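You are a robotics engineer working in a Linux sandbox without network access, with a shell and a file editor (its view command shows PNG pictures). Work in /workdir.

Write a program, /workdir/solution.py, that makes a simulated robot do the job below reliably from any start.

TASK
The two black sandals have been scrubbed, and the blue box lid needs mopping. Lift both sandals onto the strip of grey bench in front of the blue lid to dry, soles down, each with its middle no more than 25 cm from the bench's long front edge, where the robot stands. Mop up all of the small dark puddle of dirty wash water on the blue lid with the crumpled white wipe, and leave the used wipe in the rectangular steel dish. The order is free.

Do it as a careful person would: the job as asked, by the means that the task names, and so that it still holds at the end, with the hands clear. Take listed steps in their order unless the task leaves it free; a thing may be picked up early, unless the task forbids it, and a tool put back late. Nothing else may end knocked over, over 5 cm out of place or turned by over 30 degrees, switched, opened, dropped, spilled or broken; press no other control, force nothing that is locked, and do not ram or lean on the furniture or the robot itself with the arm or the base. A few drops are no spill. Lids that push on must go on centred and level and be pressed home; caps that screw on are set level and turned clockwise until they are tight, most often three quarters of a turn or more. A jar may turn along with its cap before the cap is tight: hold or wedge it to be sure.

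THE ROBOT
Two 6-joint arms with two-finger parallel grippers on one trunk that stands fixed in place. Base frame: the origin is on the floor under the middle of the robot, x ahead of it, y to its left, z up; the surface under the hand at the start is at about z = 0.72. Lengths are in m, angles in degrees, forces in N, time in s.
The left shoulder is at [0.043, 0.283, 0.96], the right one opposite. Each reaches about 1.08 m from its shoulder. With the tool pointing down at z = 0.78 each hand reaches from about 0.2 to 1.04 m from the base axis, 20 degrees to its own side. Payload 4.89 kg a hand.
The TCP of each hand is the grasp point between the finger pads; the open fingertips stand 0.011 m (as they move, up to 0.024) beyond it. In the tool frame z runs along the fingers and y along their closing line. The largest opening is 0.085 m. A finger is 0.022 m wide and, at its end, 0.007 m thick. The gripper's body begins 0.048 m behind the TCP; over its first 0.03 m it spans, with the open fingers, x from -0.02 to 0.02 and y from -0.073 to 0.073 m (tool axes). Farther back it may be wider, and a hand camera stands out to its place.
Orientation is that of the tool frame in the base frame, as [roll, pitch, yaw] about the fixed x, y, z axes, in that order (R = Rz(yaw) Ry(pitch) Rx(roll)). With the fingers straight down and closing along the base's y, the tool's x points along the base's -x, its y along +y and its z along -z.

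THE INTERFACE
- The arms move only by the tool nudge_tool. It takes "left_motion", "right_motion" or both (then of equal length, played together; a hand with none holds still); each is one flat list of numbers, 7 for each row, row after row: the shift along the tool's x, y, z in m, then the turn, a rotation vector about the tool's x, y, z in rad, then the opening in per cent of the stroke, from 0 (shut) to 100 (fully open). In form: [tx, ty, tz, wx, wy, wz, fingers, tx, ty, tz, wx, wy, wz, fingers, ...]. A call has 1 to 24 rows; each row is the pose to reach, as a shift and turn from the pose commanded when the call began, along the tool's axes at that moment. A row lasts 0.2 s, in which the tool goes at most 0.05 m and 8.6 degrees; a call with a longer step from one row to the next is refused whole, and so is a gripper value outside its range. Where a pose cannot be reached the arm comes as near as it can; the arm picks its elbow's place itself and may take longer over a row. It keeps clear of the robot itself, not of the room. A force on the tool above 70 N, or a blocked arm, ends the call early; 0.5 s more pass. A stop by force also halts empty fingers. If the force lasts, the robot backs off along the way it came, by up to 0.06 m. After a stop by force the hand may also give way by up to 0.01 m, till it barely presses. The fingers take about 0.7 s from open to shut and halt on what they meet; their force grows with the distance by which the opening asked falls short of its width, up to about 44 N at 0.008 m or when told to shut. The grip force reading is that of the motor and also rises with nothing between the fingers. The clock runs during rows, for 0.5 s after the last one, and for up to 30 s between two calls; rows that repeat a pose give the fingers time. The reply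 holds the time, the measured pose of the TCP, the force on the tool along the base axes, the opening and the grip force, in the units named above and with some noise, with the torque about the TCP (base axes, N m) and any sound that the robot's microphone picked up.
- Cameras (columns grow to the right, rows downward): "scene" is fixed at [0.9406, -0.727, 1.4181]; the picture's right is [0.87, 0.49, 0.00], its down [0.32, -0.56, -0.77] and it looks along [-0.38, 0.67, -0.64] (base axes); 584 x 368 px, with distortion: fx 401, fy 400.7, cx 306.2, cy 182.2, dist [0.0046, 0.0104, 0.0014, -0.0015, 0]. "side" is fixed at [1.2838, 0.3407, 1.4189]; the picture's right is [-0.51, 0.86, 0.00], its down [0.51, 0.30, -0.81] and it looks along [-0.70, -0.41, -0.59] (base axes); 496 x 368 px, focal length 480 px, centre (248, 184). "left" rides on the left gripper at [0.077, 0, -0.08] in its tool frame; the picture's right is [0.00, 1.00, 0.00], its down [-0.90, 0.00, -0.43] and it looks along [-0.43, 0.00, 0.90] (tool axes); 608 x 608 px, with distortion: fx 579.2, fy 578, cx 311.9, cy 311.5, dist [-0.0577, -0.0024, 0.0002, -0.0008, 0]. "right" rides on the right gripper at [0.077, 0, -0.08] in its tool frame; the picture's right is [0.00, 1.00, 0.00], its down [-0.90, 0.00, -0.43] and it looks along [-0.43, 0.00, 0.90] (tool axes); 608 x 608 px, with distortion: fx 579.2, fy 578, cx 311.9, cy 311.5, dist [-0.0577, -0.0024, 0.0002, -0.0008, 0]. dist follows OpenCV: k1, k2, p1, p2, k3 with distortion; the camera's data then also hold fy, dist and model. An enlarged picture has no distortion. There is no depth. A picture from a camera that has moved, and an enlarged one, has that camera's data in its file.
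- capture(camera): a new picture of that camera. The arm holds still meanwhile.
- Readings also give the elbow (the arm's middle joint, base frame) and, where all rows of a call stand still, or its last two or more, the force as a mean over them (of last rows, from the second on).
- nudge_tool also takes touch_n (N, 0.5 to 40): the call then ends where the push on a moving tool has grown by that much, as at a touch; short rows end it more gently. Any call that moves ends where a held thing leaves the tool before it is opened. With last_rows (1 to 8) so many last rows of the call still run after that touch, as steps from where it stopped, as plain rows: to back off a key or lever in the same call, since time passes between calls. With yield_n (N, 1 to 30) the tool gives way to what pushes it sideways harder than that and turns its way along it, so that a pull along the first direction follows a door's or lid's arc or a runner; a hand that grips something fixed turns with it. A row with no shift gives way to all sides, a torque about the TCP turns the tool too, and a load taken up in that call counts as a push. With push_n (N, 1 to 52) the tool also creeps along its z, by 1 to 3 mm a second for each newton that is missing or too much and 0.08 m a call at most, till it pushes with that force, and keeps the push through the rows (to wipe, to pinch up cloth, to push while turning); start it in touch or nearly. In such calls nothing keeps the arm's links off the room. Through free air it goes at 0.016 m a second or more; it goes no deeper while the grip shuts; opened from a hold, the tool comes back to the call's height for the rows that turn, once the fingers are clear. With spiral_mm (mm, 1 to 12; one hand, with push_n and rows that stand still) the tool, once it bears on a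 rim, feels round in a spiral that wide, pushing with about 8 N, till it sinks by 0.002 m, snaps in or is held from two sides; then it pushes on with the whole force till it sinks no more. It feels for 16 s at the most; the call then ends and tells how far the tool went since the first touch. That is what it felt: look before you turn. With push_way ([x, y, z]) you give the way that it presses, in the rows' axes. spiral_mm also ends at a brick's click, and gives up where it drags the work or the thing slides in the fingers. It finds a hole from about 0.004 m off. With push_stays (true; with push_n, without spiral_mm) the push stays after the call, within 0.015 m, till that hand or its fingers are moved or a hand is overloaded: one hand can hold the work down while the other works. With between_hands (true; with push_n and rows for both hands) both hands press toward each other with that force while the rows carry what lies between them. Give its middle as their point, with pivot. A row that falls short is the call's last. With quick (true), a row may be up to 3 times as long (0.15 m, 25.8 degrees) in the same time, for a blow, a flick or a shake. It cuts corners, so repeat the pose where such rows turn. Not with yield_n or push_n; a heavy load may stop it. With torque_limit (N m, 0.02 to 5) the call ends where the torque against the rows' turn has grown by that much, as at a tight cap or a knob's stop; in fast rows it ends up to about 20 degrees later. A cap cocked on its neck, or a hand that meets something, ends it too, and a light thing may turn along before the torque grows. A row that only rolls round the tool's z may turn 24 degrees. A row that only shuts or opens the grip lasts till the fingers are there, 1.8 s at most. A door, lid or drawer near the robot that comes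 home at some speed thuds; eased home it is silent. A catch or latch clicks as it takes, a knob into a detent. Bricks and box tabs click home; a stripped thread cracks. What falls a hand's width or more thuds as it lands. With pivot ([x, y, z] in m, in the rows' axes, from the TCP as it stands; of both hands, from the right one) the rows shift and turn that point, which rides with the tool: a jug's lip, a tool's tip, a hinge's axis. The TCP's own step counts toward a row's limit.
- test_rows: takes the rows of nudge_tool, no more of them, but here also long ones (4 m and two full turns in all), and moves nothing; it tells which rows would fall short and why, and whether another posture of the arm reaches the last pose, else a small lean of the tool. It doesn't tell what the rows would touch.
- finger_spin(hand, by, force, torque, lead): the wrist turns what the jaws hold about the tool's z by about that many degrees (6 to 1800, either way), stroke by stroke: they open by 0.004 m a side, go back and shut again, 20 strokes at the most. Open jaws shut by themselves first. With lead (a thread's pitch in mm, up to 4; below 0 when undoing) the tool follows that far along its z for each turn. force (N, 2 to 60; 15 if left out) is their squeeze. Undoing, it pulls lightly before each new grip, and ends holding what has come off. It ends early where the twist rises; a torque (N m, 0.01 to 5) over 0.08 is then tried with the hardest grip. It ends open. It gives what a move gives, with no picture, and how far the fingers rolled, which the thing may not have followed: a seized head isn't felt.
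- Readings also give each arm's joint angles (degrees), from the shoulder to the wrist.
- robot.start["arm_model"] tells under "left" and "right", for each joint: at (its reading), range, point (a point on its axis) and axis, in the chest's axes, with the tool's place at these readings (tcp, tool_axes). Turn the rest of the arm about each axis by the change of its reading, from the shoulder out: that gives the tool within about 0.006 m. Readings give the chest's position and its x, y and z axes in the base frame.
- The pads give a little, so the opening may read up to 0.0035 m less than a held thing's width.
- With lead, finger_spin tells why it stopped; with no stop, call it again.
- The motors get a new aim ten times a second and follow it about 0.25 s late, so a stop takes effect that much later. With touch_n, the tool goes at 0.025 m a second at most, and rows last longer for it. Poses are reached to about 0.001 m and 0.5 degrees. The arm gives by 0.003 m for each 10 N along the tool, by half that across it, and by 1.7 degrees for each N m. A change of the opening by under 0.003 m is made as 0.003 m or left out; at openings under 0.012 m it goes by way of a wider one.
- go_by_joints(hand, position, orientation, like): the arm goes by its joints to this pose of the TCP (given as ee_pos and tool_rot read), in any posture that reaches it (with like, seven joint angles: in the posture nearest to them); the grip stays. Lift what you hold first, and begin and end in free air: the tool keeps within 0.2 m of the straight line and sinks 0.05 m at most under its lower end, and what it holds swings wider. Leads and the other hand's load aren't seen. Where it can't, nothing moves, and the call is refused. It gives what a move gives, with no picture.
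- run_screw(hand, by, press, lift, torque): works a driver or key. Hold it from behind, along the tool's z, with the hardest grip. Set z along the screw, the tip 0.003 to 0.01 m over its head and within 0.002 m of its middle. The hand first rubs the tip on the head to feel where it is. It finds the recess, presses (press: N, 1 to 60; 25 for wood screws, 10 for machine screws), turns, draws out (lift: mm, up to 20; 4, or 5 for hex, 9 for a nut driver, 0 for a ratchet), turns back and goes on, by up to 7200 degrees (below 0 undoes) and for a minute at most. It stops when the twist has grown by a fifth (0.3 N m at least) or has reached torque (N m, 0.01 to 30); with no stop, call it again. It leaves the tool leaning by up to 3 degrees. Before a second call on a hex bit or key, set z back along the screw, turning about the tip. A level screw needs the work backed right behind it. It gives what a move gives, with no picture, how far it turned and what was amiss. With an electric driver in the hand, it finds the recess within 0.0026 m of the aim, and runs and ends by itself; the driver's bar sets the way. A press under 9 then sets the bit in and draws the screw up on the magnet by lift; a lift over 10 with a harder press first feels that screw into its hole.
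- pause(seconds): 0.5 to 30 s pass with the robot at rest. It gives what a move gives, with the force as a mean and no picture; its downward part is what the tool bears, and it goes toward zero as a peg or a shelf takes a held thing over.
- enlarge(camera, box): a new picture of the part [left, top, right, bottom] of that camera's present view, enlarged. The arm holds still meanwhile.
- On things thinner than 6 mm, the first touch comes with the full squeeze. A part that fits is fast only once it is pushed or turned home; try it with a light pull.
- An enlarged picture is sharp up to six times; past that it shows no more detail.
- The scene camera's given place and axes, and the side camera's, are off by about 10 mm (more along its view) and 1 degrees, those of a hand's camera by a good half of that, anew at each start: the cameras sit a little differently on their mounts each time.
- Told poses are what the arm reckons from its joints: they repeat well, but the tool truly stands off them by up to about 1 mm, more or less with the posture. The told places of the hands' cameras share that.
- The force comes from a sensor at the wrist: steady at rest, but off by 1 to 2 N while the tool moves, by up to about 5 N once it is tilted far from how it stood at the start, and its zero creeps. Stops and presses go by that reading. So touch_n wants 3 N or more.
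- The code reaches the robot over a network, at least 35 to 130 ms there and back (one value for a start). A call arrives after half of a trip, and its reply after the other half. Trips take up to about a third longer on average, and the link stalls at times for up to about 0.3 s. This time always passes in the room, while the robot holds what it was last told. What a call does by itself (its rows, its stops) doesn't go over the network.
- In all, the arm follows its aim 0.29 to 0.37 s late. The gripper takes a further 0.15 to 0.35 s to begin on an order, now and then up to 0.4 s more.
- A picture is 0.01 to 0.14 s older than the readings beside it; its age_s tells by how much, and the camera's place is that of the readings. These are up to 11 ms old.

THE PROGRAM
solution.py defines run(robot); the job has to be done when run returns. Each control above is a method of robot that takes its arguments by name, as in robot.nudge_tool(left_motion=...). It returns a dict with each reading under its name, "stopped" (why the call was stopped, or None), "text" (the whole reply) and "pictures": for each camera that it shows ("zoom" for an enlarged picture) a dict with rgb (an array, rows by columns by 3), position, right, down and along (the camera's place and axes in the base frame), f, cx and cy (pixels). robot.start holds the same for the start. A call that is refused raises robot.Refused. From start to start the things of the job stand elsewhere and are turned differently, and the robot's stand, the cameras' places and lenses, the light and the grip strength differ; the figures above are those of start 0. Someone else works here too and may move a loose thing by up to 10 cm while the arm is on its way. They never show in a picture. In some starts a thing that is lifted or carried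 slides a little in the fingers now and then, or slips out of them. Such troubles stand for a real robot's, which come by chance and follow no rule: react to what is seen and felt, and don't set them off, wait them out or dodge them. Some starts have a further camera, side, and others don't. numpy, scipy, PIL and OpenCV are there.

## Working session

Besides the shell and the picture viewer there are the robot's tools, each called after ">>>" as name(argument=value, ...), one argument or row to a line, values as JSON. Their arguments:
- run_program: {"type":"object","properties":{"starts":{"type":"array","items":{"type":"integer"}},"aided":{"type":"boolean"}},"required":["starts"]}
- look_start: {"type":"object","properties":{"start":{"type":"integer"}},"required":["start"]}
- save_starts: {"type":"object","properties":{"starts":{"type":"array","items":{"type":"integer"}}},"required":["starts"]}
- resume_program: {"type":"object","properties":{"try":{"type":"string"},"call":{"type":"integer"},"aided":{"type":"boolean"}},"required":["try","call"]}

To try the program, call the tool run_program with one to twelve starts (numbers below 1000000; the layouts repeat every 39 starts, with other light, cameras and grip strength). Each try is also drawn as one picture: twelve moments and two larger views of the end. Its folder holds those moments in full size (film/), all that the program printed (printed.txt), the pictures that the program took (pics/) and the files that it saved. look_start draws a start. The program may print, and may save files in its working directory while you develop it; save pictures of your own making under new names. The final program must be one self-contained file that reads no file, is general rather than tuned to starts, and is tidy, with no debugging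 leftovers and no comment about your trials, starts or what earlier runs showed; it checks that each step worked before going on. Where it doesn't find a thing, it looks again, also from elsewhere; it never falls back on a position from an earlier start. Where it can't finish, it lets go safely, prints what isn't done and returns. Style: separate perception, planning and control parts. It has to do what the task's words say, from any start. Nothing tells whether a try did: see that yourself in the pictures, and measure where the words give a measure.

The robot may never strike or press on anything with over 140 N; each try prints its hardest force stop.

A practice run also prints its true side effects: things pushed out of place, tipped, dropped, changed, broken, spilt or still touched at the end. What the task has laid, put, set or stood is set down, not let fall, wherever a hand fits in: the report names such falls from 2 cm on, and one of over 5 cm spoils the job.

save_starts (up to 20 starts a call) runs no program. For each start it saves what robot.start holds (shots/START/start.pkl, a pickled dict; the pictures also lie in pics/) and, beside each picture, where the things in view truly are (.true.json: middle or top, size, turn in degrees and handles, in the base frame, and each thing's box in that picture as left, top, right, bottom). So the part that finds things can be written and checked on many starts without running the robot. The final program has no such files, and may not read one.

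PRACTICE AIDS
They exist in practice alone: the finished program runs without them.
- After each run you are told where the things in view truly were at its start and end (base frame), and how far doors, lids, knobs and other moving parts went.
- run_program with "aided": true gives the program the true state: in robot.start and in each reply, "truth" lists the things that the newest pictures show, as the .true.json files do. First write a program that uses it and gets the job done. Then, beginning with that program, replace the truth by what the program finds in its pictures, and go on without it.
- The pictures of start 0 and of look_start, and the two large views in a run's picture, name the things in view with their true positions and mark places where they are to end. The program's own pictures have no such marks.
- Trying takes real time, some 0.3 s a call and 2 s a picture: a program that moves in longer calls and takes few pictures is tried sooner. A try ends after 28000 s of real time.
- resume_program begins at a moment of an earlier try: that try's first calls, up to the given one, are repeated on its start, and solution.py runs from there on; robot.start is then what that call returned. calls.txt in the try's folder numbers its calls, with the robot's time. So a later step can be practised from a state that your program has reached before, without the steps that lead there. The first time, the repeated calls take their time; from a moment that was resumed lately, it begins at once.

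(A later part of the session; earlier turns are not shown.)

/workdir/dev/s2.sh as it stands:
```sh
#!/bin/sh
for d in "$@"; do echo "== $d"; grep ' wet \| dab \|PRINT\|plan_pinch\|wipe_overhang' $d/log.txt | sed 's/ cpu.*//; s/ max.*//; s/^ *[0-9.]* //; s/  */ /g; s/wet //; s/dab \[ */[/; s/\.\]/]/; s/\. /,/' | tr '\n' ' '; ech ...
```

>>> run_program(
  starts=[18,3,9,17,4,6,10,14,15,23,21,25],
  aided=true,
)

```text
start 18: the program ran to its end; ended at 448 s after 216 calls; force stops 0; side effects: none; picture: runs/034_start18/film.png
truly, at the start (base frame, m): black right sandal middle [0.716, 0.259, 0.76], turned 136.0 degrees; bench front top [0.378, 0.17, 0.72], turned -90.0 degrees; black left sandal middle [0.896, -0.014, 0.76], turned 141.0 degrees; white wipe middle [0.759, -0.335, 0.731], its own corners [[0.755, -0.255, 0.727], [0.687, -0.4, 0.722], [0.801, -0.433, 0.72], [0.78, -0.261, 0.725]], 61% lying open; steel dish for used swabs middle [0.498, -0.095, 0.729], turned -156.0 degrees; yellow hand brush middle [0.44, 0.55, 0.732], turned -90.0 degrees; cream brush cup middle [0.61, -0.57, 0.768], turned -90.0 degrees
truly, at the end (base frame, m): black right sandal middle [0.422, 0.318, 0.76], turned -179.0 degrees; bench front top [0.378, 0.17, 0.72], turned -90.0 degrees; black left sandal middle [0.406, 0.156, 0.76], turned -180.0 degrees; white wipe middle [0.508, -0.095, 0.739], its own corners [[0.544, -0.055, 0.737], [0.447, -0.095, 0.74], [0.46, -0.156, 0.733], [0.554, -0.076, 0.731]], 28% lying open; steel dish for used swabs middle [0.498, -0.095, 0.729], turned -156.0 degrees; yellow hand brush middle [0.44, 0.55, 0.732], turned -90.0 degrees; cream brush cup middle [0.61, -0.57, 0.768], turned -90.0 degrees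; yellow tape roll middle [0.38, 0.7, 0.735], turned -90.0 degrees
truly, parts that move: steel pump dish slides from 0 (shut) to 6 (open) mm: -0 at the start, -0 to -0 on the way, -0 at the end
FAULT None
The sandal caught or slipped on the way; taking it anew.
Done: both sandals on the strip.
Done: the puddle mopped up.
Done: the wipe in the dish.

start 3: the program ran to its end; ended at 490 s after 237 calls; force stops 0; side effects: none; picture: runs/034_start3/film.png
truly, at the start (base frame, m): black right sandal middle [0.766, 0.309, 0.76], turned 136.0 degrees; bench front top [0.428, 0.22, 0.72], turned -90.0 degrees; black left sandal middle [0.98, -0.052, 0.76], turned 128.0 degrees; white wipe middle [0.809, -0.285, 0.731], its own corners [[0.805, -0.205, 0.727], [0.737, -0.35, 0.722], [0.851, -0.383, 0.72], [0.83, -0.211, 0.725]], 61% lying open; steel dish for used swabs middle [0.515, -0.15, 0.729], turned -150.0 degrees; pale blue toothbrush middle [0.77, 0.5, 0.727], turned 0.0 degrees; yellow hand brush middle [0.49, 0.6, 0.732], turned -90.0 degrees; cotton swab middle [0.918, 0.439, 0.747], turned -74.0 degrees; cotton swab middle [0.915, 0.445, 0.743], turned -99.0 degrees; cotton swab middle [0.917, 0.434, 0.741], turned -66.0 degrees; cotton swab middle [0.92, 0.444, 0.743], turned -99.0 degrees; cotton swab middle [0.921, 0.436, 0.741], turned -66.0 degrees; cotton swab middle [0.917, 0.449, 0.738], turned -112.0 degrees; cotton swab middle [0.926, 0.447, 0.746], turned -99.0 degrees; cotton swab middle [0.921, 0.43, 0.735], turned -51.0 degrees; cotton swab middle [0.925, 0.44, 0.741], turned -66.0 degrees
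truly, at the end (base frame, m): black right sandal middle [0.461, 0.363, 0.76], turned -179.0 degrees; bench front top [0.428, 0.22, 0.72], turned -90.0 degrees; black left sandal middle [0.462, 0.142, 0.76], turned -1.0 degrees; white wipe middle [0.521, -0.151, 0.74], its own corners [[0.55, -0.106, 0.736], [0.467, -0.153, 0.734], [0.487, -0.212, 0.729], [0.564, -0.126, 0.731]], 26% lying open; steel dish for used swabs middle [0.515, -0.15, 0.729], turned -150.0 degrees; yellow hand brush middle [0.49, 0.6, 0.732], turned -90.0 degrees; yellow tape roll middle [0.43, 0.75, 0.735], turned -90.0 degrees; cream brush cup middle [0.66, -0.52, 0.768], turned -90.0 degrees
truly, parts that move: steel pump dish slides from 0 (shut) to 6 (open) mm: -0 at the start, -0 to -0 on the way, -0 at the end
FAULT None
The sandal caught or slipped on the way; taking it anew.
Done: both sandals on the strip.
Done: the puddle mopped up.
Done: the wipe in the dish.

start 9: the program ran to its end; ended at 366 s after 176 calls; force stops 0; side effects: none; picture: runs/034_start9/film.png
truly, at the start (base frame, m): black right sandal middle [0.716, 0.209, 0.76], turned 136.0 degrees; bench front top [0.378, 0.12, 0.72], turned -90.0 degrees; black left sandal middle [0.96, -0.142, 0.76], turned -43.0 degrees; white wipe middle [0.759, -0.385, 0.731], its own corners [[0.755, -0.305, 0.727], [0.687, -0.45, 0.722], [0.801, -0.483, 0.72], [0.78, -0.311, 0.725]], 61% lying open; steel dish for used swabs middle [0.504, -0.277, 0.729], turned 48.0 degrees; pale blue toothbrush middle [0.72, 0.4, 0.727], turned 0.0 degrees
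truly, at the end (base frame, m): black right sandal middle [0.406, 0.268, 0.76], turned 136.0 degrees; bench front top [0.378, 0.12, 0.72], turned -90.0 degrees; black left sandal middle [0.411, 0.047, 0.76], turned -1.0 degrees; white wipe middle [0.509, -0.278, 0.739], its own corners [[0.528, -0.227, 0.737], [0.454, -0.296, 0.733], [0.509, -0.348, 0.743], [0.546, -0.243, 0.729]], 27% lying open; steel dish for used swabs middle [0.504, -0.277, 0.729], turned 48.0 degrees; yellow hand brush middle [0.44, 0.5, 0.732], turned -90.0 degrees; yellow tape roll middle [0.38, 0.65, 0.735], turned -90.0 degrees; cream brush cup middle [0.61, -0.62, 0.768], turned -90.0 degrees
truly, parts that move: steel pump dish slides from 0 (shut) to 6 (open) mm: -0 at the start, -0 to -0 on the way, -0 at the end
FAULT None
Done: both sandals on the strip.
Done: the puddle mopped up.
Done: the wipe in the dish.

start 17: the program ran to its end; ended at 602 s after 316 calls; force stops 0; side effects: none; picture: runs/034_start17/film.png
truly, at the start (base frame, m): black right sandal middle [0.731, 0.323, 0.76], turned -92.0 degrees; bench front top [0.378, 0.22, 0.72], turned -90.0 degrees; black left sandal middle [0.913, -0.038, 0.76], turned 119.0 degrees; white wipe middle [0.759, -0.285, 0.731], its own corners [[0.755, -0.205, 0.727], [0.687, -0.35, 0.722], [0.801, -0.383, 0.72], [0.78, -0.211, 0.725]], 61% lying open; steel dish for used swabs middle [0.507, -0.263, 0.729], turned -48.0 degrees; cream brush cup middle [0.61, -0.52, 0.768], turned -90.0 degrees; steel pump dish middle [0.93, 0.292, 0.815], slid to -0.0 (shut 0.0, open 0.006); pale blue toothbrush middle [0.72, 0.5, 0.727], turned 0.0 degrees; steel pump collar middle [0.93, 0.292, 0.768], turned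 -81.0 degrees
truly, at the end (base frame, m): black right sandal middle [0.412, 0.36, 0.76], turned -179.0 degrees; bench front top [0.378, 0.22, 0.72], turned -90.0 degrees; black left sandal middle [0.422, 0.141, 0.76], turned 179.0 degrees; white wipe middle [0.505, -0.255, 0.74], its own corners [[0.46, -0.223, 0.736], [0.529, -0.313, 0.746], [0.575, -0.282, 0.729], [0.479, -0.211, 0.729]], 27% lying open; steel dish for used swabs middle [0.507, -0.263, 0.729], turned -48.0 degrees; yellow hand brush middle [0.44, 0.6, 0.732], turned -90.0 degrees; cream brush cup middle [0.61, -0.52, 0.768], turned -90.0 degrees; yellow tape roll middle [0.38, 0.75, 0.735], turned -90.0 degrees
truly, parts that move: steel pump dish slides from 0 (shut) to 6 (open) mm: -0 at the start, -0 to -0 on the way, -0 at the end
FAULT None
Done: both sandals on the strip.
Not done: the puddle mopped up.
Done: the wipe in the dish.

start 4: the program ran to its end; ended at 2719 s after 984 calls; force stops 0; side effects: none; picture: runs/034_start4/film.png
truly, at the start (base frame, m): black right sandal middle [0.716, 0.259, 0.76], turned 136.0 degrees; bench front top [0.378, 0.17, 0.72], turned -90.0 degrees; black left sandal middle [0.893, -0.045, 0.76], turned -166.0 degrees; white wipe middle [0.759, -0.335, 0.731], its own corners [[0.755, -0.255, 0.727], [0.687, -0.4, 0.722], [0.801, -0.433, 0.72], [0.78, -0.261, 0.725]], 61% lying open; steel dish for used swabs middle [0.578, -0.354, 0.729], turned 153.0 degrees; pale blue toothbrush middle [0.72, 0.45, 0.727], turned 0.0 degrees; cotton swab middle [0.868, 0.389, 0.747], turned -74.0 degrees; cotton swab middle [0.865, 0.395, 0.743], turned -99.0 degrees; steel pump dish middle [0.93, 0.242, 0.815], slid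 to -0.0 (shut 0.0, open 0.006); cotton swab middle [0.867, 0.384, 0.741], turned -66.0 degrees; cotton swab middle [0.87, 0.394, 0.743], turned -99.0 degrees; cotton swab middle [0.871, 0.386, 0.741], turned -66.0 degrees; cotton swab middle [0.876, 0.397, 0.746], turned -99.0 degrees; cotton swab middle [0.875, 0.39, 0.741], turned -66.0 degrees; cotton swab middle [0.867, 0.399, 0.738], turned -112.0 degrees; cotton swab middle [0.884, 0.389, 0.746], turned -100.0 degrees
truly, at the end (base frame, m): black right sandal middle [0.408, 0.317, 0.76], turned -179.0 degrees; bench front top [0.378, 0.17, 0.72], turned -90.0 degrees; black left sandal middle [0.409, 0.099, 0.76], turned -180.0 degrees; white wipe middle [0.685, -0.046, 0.735], its own corners [[0.672, 0.005, 0.731], [0.654, -0.085, 0.729], [0.722, -0.098, 0.719], [0.697, 0.004, 0.725]], 24% lying open; steel dish for used swabs middle [0.578, -0.354, 0.729], turned 153.0 degrees; yellow hand brush middle [0.44, 0.55, 0.732], turned -90.0 degrees; cream brush cup middle [0.61, -0.57, 0.768], turned -90.0 degrees; yellow tape roll middle [0.38, 0.7, 0.735], turned -90.0 degrees
truly, parts that move: steel pump dish slides from 0 (shut) to 6 (open) mm: -0 at the start, -0 to -0 on the way, -0 at the end
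ound.
Trying again: the wipe was not found.
Trying again: the wipe was not found.
Trying again: the wipe was not found.
Trying again: the wipe could not be picked up.
Trying again: the wipe was not found.
Trying again: the wipe was not found.
Trying again: the wipe was not found.
Trying again: the wipe was not found.
Trying again: the wipe was not found.
Trying again: the wipe was not found.
Trying again: the wipe could not be picked up.
Trying again: the wipe was not found.
Trying again: the wipe was not found.
Trying again: the wipe was not found.
Trying again: the wipe was not found.
Trying again: the wipe was not found.
Trying again: the wipe was not found.
Trying again: the wipe could not be picked up.
Trying again: there is no room to pinch the wipe.
Trying again: the wipe was not found.
Trying again: the wipe was not found.
Trying again: the wipe was not found.
Trying again: there is no room to pinch the wipe.
Trying again: the wipe was not found.
Trying again: the wipe could not be picked up.
Trying again: the wipe was not found.
Trying again: the wipe was not found.
Trying again: the wipe was not found.
Trying again: the wipe was not found.
Trying again: the wipe was not found.
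Trying again: the wipe was not found.
Trying again: the wipe could not be picked up.
Trying again: the wipe was not found.
Trying again: the wipe was not found.
Trying again: the wipe was not found.
Trying again: the wipe was not found.
Trying again: the wipe was not found.
Trying again: the wipe was not found.
Trying again: the wipe could not be picked up.
Trying again: the wipe was not found.
Trying again: the wipe was not found.
Trying again: the wipe was not found.
Trying again: the wipe was not found.
Trying again: the wipe was not found.
Trying again: the wipe was not found.
Trying again: the wipe could not be picked up.
Trying again: the wipe was not found.
Trying again: the wipe was not found.
Trying again: the wipe was not found.
Trying again: there is no room to pinch the wipe.
Trying again: the wipe was not found.
Trying again: the wipe was not found.
Trying again: the wipe could not be picked up.
Trying again: the wipe was not found.
Trying again: the wipe was not found.
Trying again: the wipe was not found.
Trying again: the wipe was not found.
Trying again: the wipe was not found.
Trying again: the wipe was not found.
Trying again: the wipe could not be picked up.
Done: both sandals on the strip.
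Not done: the puddle mopped up.
Not done: the wipe in the dish.

start 6: the program ran to its end; ended at 2745 s after 969 calls; force stops 0; side effects: none; picture: runs/034_start6/film.png
truly, at the start (base frame, m): black right sandal middle [0.716, 0.259, 0.76], turned 136.0 degrees; bench front top [0.378, 0.17, 0.72], turned -90.0 degrees; black left sandal middle [0.89, -0.044, 0.76], turned 163.0 degrees; white wipe middle [0.759, -0.335, 0.731], its own corners [[0.755, -0.255, 0.727], [0.687, -0.4, 0.722], [0.801, -0.433, 0.72], [0.78, -0.261, 0.725]], 61% lying open; steel dish for used swabs middle [0.453, -0.202, 0.729], turned -54.0 degrees; pale blue toothbrush middle [0.72, 0.45, 0.727], turned 0.0 degrees; cotton swab middle [0.868, 0.389, 0.747], turned -74.0 degrees; cotton swab middle [0.865, 0.395, 0.743], turned -99.0 degrees; cotton swab middle [0.867, 0.384, 0.741], turned -66.0 degrees; cotton swab middle [0.87, 0.394, 0.743], turned -99.0 degrees; cotton swab middle [0.871, 0.386, 0.741], turned -66.0 degrees; cotton swab middle [0.876, 0.397, 0.746], turned -99.0 degrees; cotton swab middle [0.867, 0.399, 0.738], turned -112.0 degrees; cotton swab middle [0.875, 0.39, 0.741], turned -66.0 degrees; cotton swab middle [0.871, 0.38, 0.735], turned -51.0 degrees; cotton swab middle [0.881, 0.398, 0.746], turned -99.0 degrees
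truly, at the end (base frame, m): black right sandal middle [0.408, 0.316, 0.76], turned -180.0 degrees; bench front top [0.378, 0.17, 0.72], turned -90.0 degrees; black left sandal middle [0.409, 0.098, 0.76], turned 180.0 degrees; white wipe middle [0.785, -0.284, 0.735], its own corners [[0.771, -0.23, 0.731], [0.765, -0.332, 0.72], [0.83, -0.33, 0.727], [0.796, -0.231, 0.724]], 26% lying open; steel dish for used swabs middle [0.453, -0.202, 0.729], turned -54.0 degrees; yellow hand brush middle [0.44, 0.55, 0.732], turned -90.0 degrees; cream brush cup middle [0.61, -0.57, 0.768], turned -90.0 degrees; yellow tape roll middle [0.38, 0.7, 0.735], turned -90.0 degrees
truly, parts that move: steel pump dish slides from 0 (shut) to 6 (open) mm: -0 at the start, -0 to -0 on the way, -0 at the end
nd.
Trying again: the wipe was not found.
Trying again: the wipe was not found.
Trying again: the wipe was not found.
Trying again: the wipe was not found.
Trying again: the wipe could not be picked up.
Trying again: the wipe was not found.
Trying again: the wipe was not found.
Trying again: the wipe was not found.
Trying again: the wipe was not found.
Trying again: the wipe was not found.
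Trying again: the wipe was not found.
Trying again: the wipe could not be picked up.
Trying again: the wipe was not found.
Trying again: the wipe was not found.
Trying again: the wipe was not found.
Trying again: the wipe was not found.
Trying again: the wipe was not found.
Trying again: the wipe was not found.
Trying again: the wipe could not be picked up.
Trying again: the wipe was not found.
Trying again: the wipe was not found.
Trying again: the wipe was not found.
Trying again: the wipe was not found.
Trying again: the wipe was not found.
Trying again: the wipe was not found.
Trying again: the wipe could not be picked up.
Trying again: the wipe was not found.
Trying again: the wipe was not found.
Trying again: the wipe was not found.
Trying again: the wipe was not found.
Trying again: the wipe was not found.
Trying again: the wipe was not found.
Trying again: the wipe could not be picked up.
Trying again: the wipe was not found.
Trying again: the wipe was not found.
Trying again: the wipe was not found.
Trying again: the wipe was not found.
Trying again: the wipe was not found.
Trying again: the wipe was not found.
Trying again: the wipe could not be picked up.
Trying again: the wipe was not found.
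Trying again: the wipe was not found.
Trying again: the wipe was not found.
Trying again: the wipe was not found.
Trying again: the wipe was not found.
Trying again: the wipe was not found.
Trying again: the wipe could not be picked up.
Trying again: the wipe was not found.
Trying again: the wipe was not found.
Trying again: the wipe was not found.
Trying again: the wipe was not found.
Trying again: the wipe was not found.
Trying again: the wipe was not found.
Trying again: the wipe could not be picked up.
Trying again: the wipe was not found.
Trying again: the wipe was not found.
Trying again: the wipe was not found.
Trying again: the wipe was not found.
Trying again: the wipe was not found.
Trying again: the wipe was not found.
Trying again: the wipe could not be picked up.
Done: both sandals on the strip.
Not done: the puddle mopped up.
Not done: the wipe in the dish.

start 10: the program ran to its end; ended at 465 s after 233 calls; force stops 0; side effects: none; picture: runs/034_start10/film.png
truly, at the start (base frame, m): black right sandal middle [0.766, 0.31, 0.76], turned 136.0 degrees; bench front top [0.428, 0.22, 0.72], turned -90.0 degrees; black left sandal middle [0.945, 0.027, 0.76], turned -175.0 degrees; white wipe middle [0.809, -0.285, 0.731], its own corners [[0.805, -0.205, 0.727], [0.737, -0.35, 0.722], [0.851, -0.383, 0.72], [0.83, -0.211, 0.725]], 61% lying open; steel dish for used swabs middle [0.476, -0.358, 0.729], turned 73.0 degrees; pale blue toothbrush middle [0.77, 0.5, 0.727], turned 0.0 degrees; yellow hand brush middle [0.49, 0.6, 0.732], turned -90.0 degrees; steel pump dish middle [0.98, 0.292, 0.815], slid to -0.0 (shut 0.0, open 0.006); cotton swab middle [0.918, 0.439, 0.747], turned -74.0 degrees; cotton swab middle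 [0.917, 0.434, 0.741], turned -66.0 degrees; cotton swab middle [0.915, 0.446, 0.743], turned -99.0 degrees; steel pump collar middle [0.98, 0.292, 0.768], turned -81.0 degrees; cotton swab middle [0.92, 0.444, 0.743], turned -98.0 degrees; cotton swab middle [0.921, 0.436, 0.741], turned -66.0 degrees; cotton swab middle [0.921, 0.43, 0.735], turned -51.0 degrees; cotton swab middle [0.917, 0.45, 0.738], turned -112.0 degrees
truly, at the end (base frame, m): black right sandal middle [0.458, 0.363, 0.76], turned -180.0 degrees; bench front top [0.428, 0.22, 0.72], turned -90.0 degrees; black left sandal middle [0.457, 0.204, 0.76], turned 180.0 degrees; white wipe middle [0.491, -0.36, 0.744], its own corners [[0.483, -0.321, 0.738], [0.459, -0.364, 0.739], [0.497, -0.423, 0.727], [0.507, -0.317, 0.741]], 18% lying open; steel dish for used swabs middle [0.476, -0.358, 0.729], turned 73.0 degrees; yellow hand brush middle [0.49, 0.6, 0.732], turned -90.0 degrees; yellow tape roll middle [0.43, 0.75, 0.735], turned -90.0 degrees; cream brush cup middle [0.66, -0.52, 0.768], turned -90.0 degrees
truly, parts that move: steel pump dish slides from 0 (shut) to 6 (open) mm: -0 at the start, -0 to -0 on the way, -0 at the end
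FAULT (0, 0.05)
The wipe is not well inside the dish; taking it anew.
Trying again: the fingers met something above the wipe.
Trying again: the fingers met something above the wipe.
Done: both sandals on the strip.
Done: the puddle mopped up.
Done: the wipe in the dish.

start 14: the program ran to its end; ended at 472 s after 226 calls; force stops 0; side effects: none; picture: runs/034_start14/film.png
truly, at the start (base frame, m): black right sandal middle [0.716, 0.259, 0.76], turned 136.0 degrees; bench front top [0.378, 0.17, 0.72], turned -90.0 degrees; black left sandal middle [0.899, -0.058, 0.76], turned 172.0 degrees; white wipe middle [0.759, -0.335, 0.731], its own corners [[0.755, -0.255, 0.727], [0.687, -0.4, 0.722], [0.801, -0.433, 0.72], [0.78, -0.261, 0.725]], 61% lying open; steel dish for used swabs middle [0.487, -0.284, 0.729], turned 138.0 degrees; steel pump dish middle [0.93, 0.242, 0.815], slid to -0.0 (shut 0.0, open 0.006); steel pump collar middle [0.93, 0.242, 0.768], turned -81.0 degrees; pale blue toothbrush middle [0.72, 0.45, 0.727], turned 0.0 degrees; cotton swab middle [0.868, 0.389, 0.747], turned -74.0 degrees; cotton swab middle [0.867, 0.384, 0.741], turned -66.0 degrees; cotton swab middle [0.865, 0.395, 0.743], turned -99.0 degrees; cotton swab middle [0.871, 0.386, 0.741], turned -66.0 degrees; cream brush cup middle [0.61, -0.57, 0.768], turned -90.0 degrees; cotton swab middle [0.87, 0.394, 0.743], turned -99.0 degrees; glass pump bottle middle [0.93, 0.242, 0.76], turned -81.0 degrees; cotton swab middle [0.876, 0.397, 0.746], turned -99.0 degrees
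truly, at the end (base frame, m): black right sandal middle [0.406, 0.317, 0.76], turned -180.0 degrees; bench front top [0.378, 0.17, 0.72], turned -90.0 degrees; black left sandal middle [0.406, 0.099, 0.76], turned 179.0 degrees; white wipe middle [0.489, -0.28, 0.743], its own corners [[0.498, -0.235, 0.752], [0.459, -0.289, 0.748], [0.489, -0.35, 0.737], [0.523, -0.248, 0.75]], 13% lying open; steel dish for used swabs middle [0.49, -0.286, 0.729], turned 138.0 degrees; yellow hand brush middle [0.44, 0.55, 0.732], turned -90.0 degrees; cream brush cup middle [0.61, -0.57, 0.768], turned -90.0 degrees; yellow tape roll middle [0.38, 0.7, 0.735], turned -90.0 degrees
truly, parts that move: steel pump dish slides from 0 (shut) to 6 (open) mm: -0 at the start, -0 to -0 on the way, -0 at the end
FAULT (0.07, 0)
The wipe is not well inside the dish; taking it anew.
The wipe is not well inside the dish; taking it anew.
Done: both sandals on the strip.
Done: the puddle mopped up.
Done: the wipe in the dish.

start 15: the program ran to its end; ended at 1243 s after 503 calls; force stops 0; side effects: none; picture: runs/034_start15/film.png
truly, at the start (base frame, m): black right sandal middle [0.716, 0.259, 0.76], turned 136.0 degrees; bench front top [0.378, 0.17, 0.72], turned -90.0 degrees; black left sandal middle [0.873, -0.029, 0.76], turned 146.0 degrees; white wipe middle [0.759, -0.335, 0.731], its own corners [[0.755, -0.255, 0.727], [0.687, -0.4, 0.722], [0.801, -0.433, 0.72], [0.78, -0.261, 0.725]], 61% lying open; steel dish for used swabs middle [0.521, -0.441, 0.729], turned 39.0 degrees; steel pump dish middle [0.93, 0.242, 0.815], slid to -0.0 (shut 0.0, open 0.006); steel pump collar middle [0.93, 0.242, 0.768], turned -81.0 degrees; pale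 blue toothbrush middle [0.72, 0.45, 0.727], turned 0.0 degrees; cotton swab middle [0.868, 0.389, 0.747], turned -74.0 degrees; white bowl middle [0.918, 0.13, 0.75], turned -90.0 degrees; cotton swab middle [0.867, 0.384, 0.741], turned -66.0 degrees; glass pump bottle middle [0.93, 0.242, 0.76], turned -81.0 degrees; cotton swab middle [0.865, 0.395, 0.743], turned -99.0 degrees; cotton swab middle [0.876, 0.397, 0.746], turned -99.0 degrees; cotton swab middle [0.884, 0.389, 0.746], turned -100.0 degrees; clear swab tub middle [0.885, 0.392, 0.755], turned -90.0 degrees
truly, at the end (base frame, m): black right sandal middle [0.409, 0.34, 0.76], turned -179.0 degrees; bench front top [0.378, 0.17, 0.72], turned -90.0 degrees; black left sandal middle [0.41, 0.081, 0.76], turned 179.0 degrees; white wipe middle [0.591, -0.513, 0.737], its own corners [[0.617, -0.464, 0.731], [0.546, -0.539, 0.723], [0.555, -0.582, 0.741], [0.636, -0.479, 0.727]], 26% lying open; steel dish for used swabs middle [0.521, -0.441, 0.729], turned 39.0 degrees; yellow hand brush middle [0.44, 0.55, 0.732], turned -90.0 degrees; cream brush cup middle [0.61, -0.57, 0.768], turned -90.0 degrees; yellow tape roll middle [0.38, 0.7, 0.735], turned -90.0 degrees
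truly, parts that move: steel pump dish slides from 0 (shut) to 6 (open) mm: -0 at the start, -0 to -0 on the way, -0 at the end
FAULT (0, -0.1)
The wipe is not well inside the dish; taking it anew.
Trying again: the wipe was not found.
Trying again: the wipe was not found.
Trying again: the wipe was not found.
Trying again: the wipe was not found.
Trying again: the wipe was not found.
Trying again: the wipe was not found.
Trying again: the wipe could not be picked up.
Trying again: the wipe was not found.
Trying again: the wipe was not found.
Trying again: the wipe was not found.
Trying again: the wipe was not found.
Trying again: the wipe was not found.
Trying again: the wipe was not found.
Trying again: the wipe could not be picked up.
Trying again: the wipe was not found.
Trying again: the wipe was not found.
Trying again: the wipe was not found.
Trying again: the wipe was not found.
Trying again: the wipe was not found.
Trying again: the wipe was not found.
Trying again: the wipe could not be picked up.
Done: both sandals on the strip.
Done: the puddle mopped up.
Not done: the wipe in the dish.

start 23: the program ran to its end; ended at 463 s after 215 calls; force stops 0; side effects: none; picture: runs/034_start23/film.png
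truly, at the start (base frame, m): black right sandal middle [0.766, 0.309, 0.76], turned 136.0 degrees; bench front top [0.428, 0.22, 0.72], turned -90.0 degrees; black left sandal middle [0.944, -0.002, 0.76], turned -9.0 degrees; white wipe middle [0.809, -0.285, 0.731], its own corners [[0.805, -0.205, 0.727], [0.737, -0.35, 0.722], [0.851, -0.383, 0.72], [0.83, -0.211, 0.725]], 61% lying open; steel dish for used swabs middle [0.408, -0.225, 0.729], turned -16.0 degrees; pale blue toothbrush middle [0.77, 0.5, 0.727], turned 0.0 degrees; steel pump dish middle [0.98, 0.292, 0.815], slid to -0.0 (shut 0.0, open 0.006); cotton swab middle [0.918, 0.439, 0.747], turned -74.0 degrees; cotton swab middle [0.915, 0.445, 0.743], turned -99.0 degrees; cotton swab middle [0.917, 0.434, 0.741], turned -66.0 degrees; cotton swab middle [0.92, 0.444, 0.743], turned -99.0 degrees; cotton swab middle [0.921, 0.436, 0.741], turned -66.0 degrees; steel pump collar middle [0.98, 0.292, 0.768], turned -81.0 degrees; cotton swab middle [0.926, 0.447, 0.746], turned -99.0 degrees; cotton swab middle [0.921, 0.43, 0.735], turned -51.0 degrees; cotton swab middle [0.917, 0.449, 0.738], turned -112.0 degrees
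truly, at the end (base frame, m): black right sandal middle [0.46, 0.37, 0.76], turned -180.0 degrees; bench front top [0.428, 0.22, 0.72], turned -90.0 degrees; black left sandal middle [0.463, 0.208, 0.76], turned -1.0 degrees; white wipe middle [0.391, -0.227, 0.74], its own corners [[0.348, -0.214, 0.736], [0.406, -0.269, 0.747], [0.418, -0.198, 0.731], [0.362, -0.196, 0.728]], 15% lying open; steel dish for used swabs middle [0.407, -0.227, 0.729], turned -15.0 degrees; yellow hand brush middle [0.49, 0.6, 0.732], turned -90.0 degrees; yellow tape roll middle [0.43, 0.75, 0.735], turned -90.0 degrees; cream brush cup middle [0.66, -0.52, 0.768], turned -90.0 degrees
truly, parts that move: steel pump dish slides from 0 (shut) to 6 (open) mm: -0 at the start, -0 to -0 on the way, -0 at the end
FAULT (0.03, 0.03)
The wipe is not well inside the dish; taking it anew.
Done: both sandals on the strip.
Done: the puddle mopped up.
Done: the wipe in the dish.

start 21: the program ran to its end; ended at 544 s after 257 calls; force stops 0; side effects: none; picture: runs/034_start21/film.png
truly, at the start (base frame, m): black right sandal middle [0.716, 0.209, 0.76], turned 136.0 degrees; bench front top [0.378, 0.12, 0.72], turned -90.0 degrees; black left sandal middle [0.809, -0.068, 0.76], turned -93.0 degrees; white wipe middle [0.759, -0.385, 0.731], its own corners [[0.755, -0.305, 0.727], [0.687, -0.45, 0.722], [0.801, -0.483, 0.72], [0.78, -0.311, 0.725]], 61% lying open; steel dish for used swabs middle [0.423, -0.144, 0.729], turned 152.0 degrees; pale blue toothbrush middle [0.72, 0.4, 0.727], turned 0.0 degrees; cotton swab middle [0.868, 0.339, 0.747], turned -74.0 degrees; cotton swab middle [0.865, 0.345, 0.743], turned -99.0 degrees; cotton swab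 middle [0.87, 0.344, 0.743], turned -99.0 degrees; cotton swab middle [0.867, 0.334, 0.741], turned -66.0 degrees; cotton swab middle [0.876, 0.347, 0.746], turned -99.0 degrees; cotton swab middle [0.867, 0.349, 0.738], turned -112.0 degrees; cotton swab middle [0.871, 0.336, 0.741], turned -66.0 degrees; cotton swab middle [0.875, 0.34, 0.741], turned -66.0 degrees; cotton swab middle [0.881, 0.348, 0.746], turned -99.0 degrees; cotton swab middle [0.872, 0.349, 0.738], turned -112.0 degrees
truly, at the end (base frame, m): black right sandal middle [0.408, 0.269, 0.76], turned -180.0 degrees; bench front top [0.378, 0.12, 0.72], turned -90.0 degrees; black left sandal middle [0.415, 0.108, 0.76], turned -1.0 degrees; white wipe middle [0.407, -0.136, 0.737], its own corners [[0.399, -0.09, 0.745], [0.384, -0.144, 0.736], [0.445, -0.165, 0.729], [0.426, -0.092, 0.746]], 15% lying open; steel dish for used swabs middle [0.423, -0.144, 0.729], turned 152.0 degrees; yellow hand brush middle [0.44, 0.5, 0.732], turned -90.0 degrees; yellow tape roll middle [0.38, 0.65, 0.735], turned -90.0 degrees; cream brush cup middle [0.61, -0.62, 0.768], turned -90.0 degrees
truly, parts that move: steel pump dish slides from 0 (shut) to 6 (open) mm: -0 at the start, -0 to -0 on the way, -0 at the end
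FAULT lid
Trying again: the sandal is no longer where it was seen.
Trying again: the wipe slipped out of the fingers.
Done: both sandals on the strip.
Done: the puddle mopped up.
Done: the wipe in the dish.

start 25: the program ran to its end; ended at 428 s after 214 calls; force stops 0; side effects: none; picture: runs/034_start25/film.png
truly, at the start (base frame, m): black right sandal middle [0.716, 0.259, 0.76], turned 136.0 degrees; bench front top [0.378, 0.17, 0.72], turned -90.0 degrees; black left sandal middle [0.948, -0.074, 0.76], turned 90.0 degrees; white wipe middle [0.759, -0.335, 0.731], its own corners [[0.755, -0.255, 0.727], [0.687, -0.4, 0.722], [0.801, -0.433, 0.72], [0.78, -0.261, 0.725]], 61% lying open; steel dish for used swabs middle [0.444, -0.293, 0.729], turned 150.0 degrees; pale blue toothbrush middle [0.72, 0.45, 0.727], turned 0.0 degrees; cotton swab middle [0.868, 0.389, 0.747], turned -74.0 degrees; cotton swab middle [0.865, 0.395, 0.743], turned -99.0 degrees; cotton swab middle [0.87, 0.394, 0.743], turned -99.0 degrees; cotton swab middle [0.867, 0.384, 0.741], turned -66.0 degrees; cotton swab middle [0.876, 0.397, 0.746], turned -99.0 degrees; cotton swab middle [0.871, 0.386, 0.741], turned -66.0 degrees; cotton swab middle [0.867, 0.399, 0.738], turned -112.0 degrees; cotton swab middle [0.881, 0.398, 0.746], turned -99.0 degrees; cotton swab middle [0.875, 0.39, 0.741], turned -66.0 degrees; cotton swab middle [0.887, 0.396, 0.749], turned -68.0 degrees
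truly, at the end (base frame, m): black right sandal middle [0.406, 0.36, 0.76], turned -179.0 degrees; bench front top [0.378, 0.17, 0.72], turned -90.0 degrees; black left sandal middle [0.405, 0.101, 0.76], turned 178.0 degrees; white wipe middle [0.451, -0.296, 0.738], its own corners [[0.401, -0.275, 0.737], [0.473, -0.337, 0.763], [0.507, -0.292, 0.757], [0.416, -0.257, 0.727]], 23% lying open; steel dish for used swabs middle [0.456, -0.299, 0.729], turned 150.0 degrees; yellow hand brush middle [0.44, 0.55, 0.732], turned -90.0 degrees; cream brush cup middle [0.61, -0.57, 0.768], turned -90.0 degrees; yellow tape roll middle [0.38, 0.7, 0.735], turned -90.0 degrees
truly, parts that move: steel pump dish slides from 0 (shut) to 6 (open) mm: -0 at the start, -0 to -0 on the way, -0 at the end
FAULT (-0.04, 0)
The sandal caught or slipped on the way; taking it anew.
The wipe is not well inside the dish; taking it anew.
Done: both sandals on the strip.
Done: the puddle mopped up.
Done: the wipe in the dish.
```

```bash
cd /workdir; dev/s2.sh runs/034_start{17,18,3,9,10,14,15,21,23,25} | sed 's/plan_pinch [^]]*\][^]]*\]//g; s/PRINT Done[^.]*\.//g; s/PRINT [^.]*\.//g; s/\[[-0-9, ]*\]//g; s/  */ /g' | cut -c1-330; ls -la runs/034_start{4,6,15}/views2.pkl; for k in 4 6 15; do echo == $k; grep -v '   #' runs/034_start$k/log.txt | grep -A9 -m1 'slipped out\|not well inside' | sed 's/  */ /g' | cut -c1-170; done
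```

```text
== runs/034_start17
 2953 1423 1119 803 469 337 141 73 67 41 35 29 32 34 32 35 36 36 37 36 34 32 33 32 31 30 31 35 32 34 32 32 32 35 34 33 32 34 35 35 36 wipe_overhang 4.9999999999999996e-06 
== runs/034_start18
 1822 1381 1020 731 465 308 290 208 133 44 13 3 2 wipe_overhang 2.6e-05 
== runs/034_start3
 1821 1332 992 712 377 197 145 48 17 6 6 3 0 1 wipe_overhang 5.3e-05 
== runs/034_start9
 1808 1304 1042 906 880 738 647 397 203 95 30 4 1 1 wipe_overhang 3.5e-05 
== runs/034_start10
 1807 1326 1105 987 903 757 413 186 69 58 16 7 1 1 wipe_overhang 0.002084 wipe_overhang 0.002294 wipe_overhang 0.002384 wipe_overhang 0.0019119999999999999 wipe_overhang 0.00187 wipe_overhang 0.0016929999999999998 wipe_overhang 0.001609 wipe_overhang 0.00021899999999999998 
== runs/034_start14
 1828 1240 918 768 378 360 217 124 79 19 2 1 wipe_overhang 0.003738 wipe_overhang 0.003522 wipe_overhang 0.0034649999999999998 wipe_overhang 0.000829 wipe_overhang 0.000878 wipe_overhang 0.000881 wipe_overhang 0.000186 
== runs/034_start15
 1832 1475 1021 736 602 430 226 95 47 13 11 2 0 wipe_overhang None wipe_overhang None wipe_overhang None wipe_overhang None wipe_overhang None wipe_overhang None wipe_overhang None wipe_overhang None wipe_overhang None wipe_overhang None wipe_overhang None wipe_overhang None wipe_overhang None wipe_overhang None wipe_overhang No
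== runs/034_start21
 1852 1359 1117 wipe_overhang None wipe_overhang None wipe_overhang None 1076 511 376 176 80 36 15 5 4 1 2 wipe_overhang 0.0 
== runs/034_start23
 1809 1271 1172 687 622 292 174 121 37 21 7 11 3 2 wipe_overhang 0.001158 wipe_overhang 0.001233 wipe_overhang 0.0009839999999999998 wipe_overhang 0.0 
== runs/034_start25
 1820 1372 1135 903 761 549 332 95 42 5 1 1 wipe_overhang 0.000306 wipe_overhang 0.000327 wipe_overhang 0.00030399999999999996 wipe_overhang 0.0 
-rw-r--r-- 1 agent agent  84774135 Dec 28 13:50 runs/034_start15/views2.pkl
-rw-r--r-- 1 agent agent 151765893 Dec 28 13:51 runs/034_start4/views2.pkl
-rw-r--r-- 1 agent agent 149063840 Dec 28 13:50 runs/034_start6/views2.pkl
== 4
 385.1 PRINT Trying again: the wipe slipped out of the fingers.
 399.1 find_dishes [(np.float32(0.55), 'ERR [-0.4 -0. ] dyaw -1.5 tilt 0 z 0.729'), (np.float32(0.56), 'ERR [-1. 0.6] dyaw -1.5 tilt 0 z 0.729')]
 399.1 wipe_overhang None cpu 0.5
 401.9 wipes_in [[([ 0.6829, -0.0182, 126.4902]), np.float64(0.010626), np.False_]] cpu 0.8
 406.4 wipes_in [] cpu 1.2
 412.3 wipes_in [] cpu 1.7
 448.7 find_dishes []
 448.7 find_dishes []
 448.7 find_dishes []
 448.7 find_dishes []
== 6
 322.2 PRINT Trying again: the wipe slipped out of the fingers.
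 334.8 find_dishes [(np.float32(0.54), 'ERR [0.4 0.8] dyaw 0.0 tilt 0 z 0.729'), (np.float32(0.54), 'ERR [0.4 0.6] dyaw 0.0 tilt 0 z 0.729')]
 334.8 wipe_overhang None cpu 0.6
 337.7 wipes_in [[([ 0.7255, 0.0136, 123.4744]), np.float64(0.002973), np.False_]] cpu 0.8
 341.9 wipes_in [[([ 0.7384, 0.0413, 108.5775]), np.float64(0.005438), np.False_], [([ 0.7801, -0.2812, 113.3679]), np.float64(0.006294999999999999), np.False_]] cpu 1.2
 347.6 wipes_in [[([ 0.7677, 0.1288, 118.8048]), np.float64(0.008765), np.False_], [([ 0.7839, -0.2845, 103.1711]), np.float64(0.006618), np.True_]] cpu 1.7
 381.1 find_dishes []
 381.1 find_dishes [(np.float32(0.53), 'ERR [1.8 0.4] dyaw 0.0 tilt 0 z 0.729')]
 381.1 find_dishes []
 381.1 find_dishes []
== 15
 388.7 PRINT The wipe is not well inside the dish; taking it anew.
 390.9 find_dishes [(np.float32(0.61), 'ERR [-0. 1.1] dyaw 0.0 tilt 0 z 0.729'), (np.float32(0.62), 'ERR [-0.5 1.2] dyaw 0.0 tilt 0 z 0.729')]
 390.9 wipe_overhang None cpu 0.7
 392.9 wipes_in [] cpu 0.6
 397.0 wipes_in [] cpu 0.9
 401.5 wipes_in [] cpu 1.2
 435.7 find_dishes []
 435.7 find_dishes []
 435.7 find_dishes []
 435.7 find_dishes []
```

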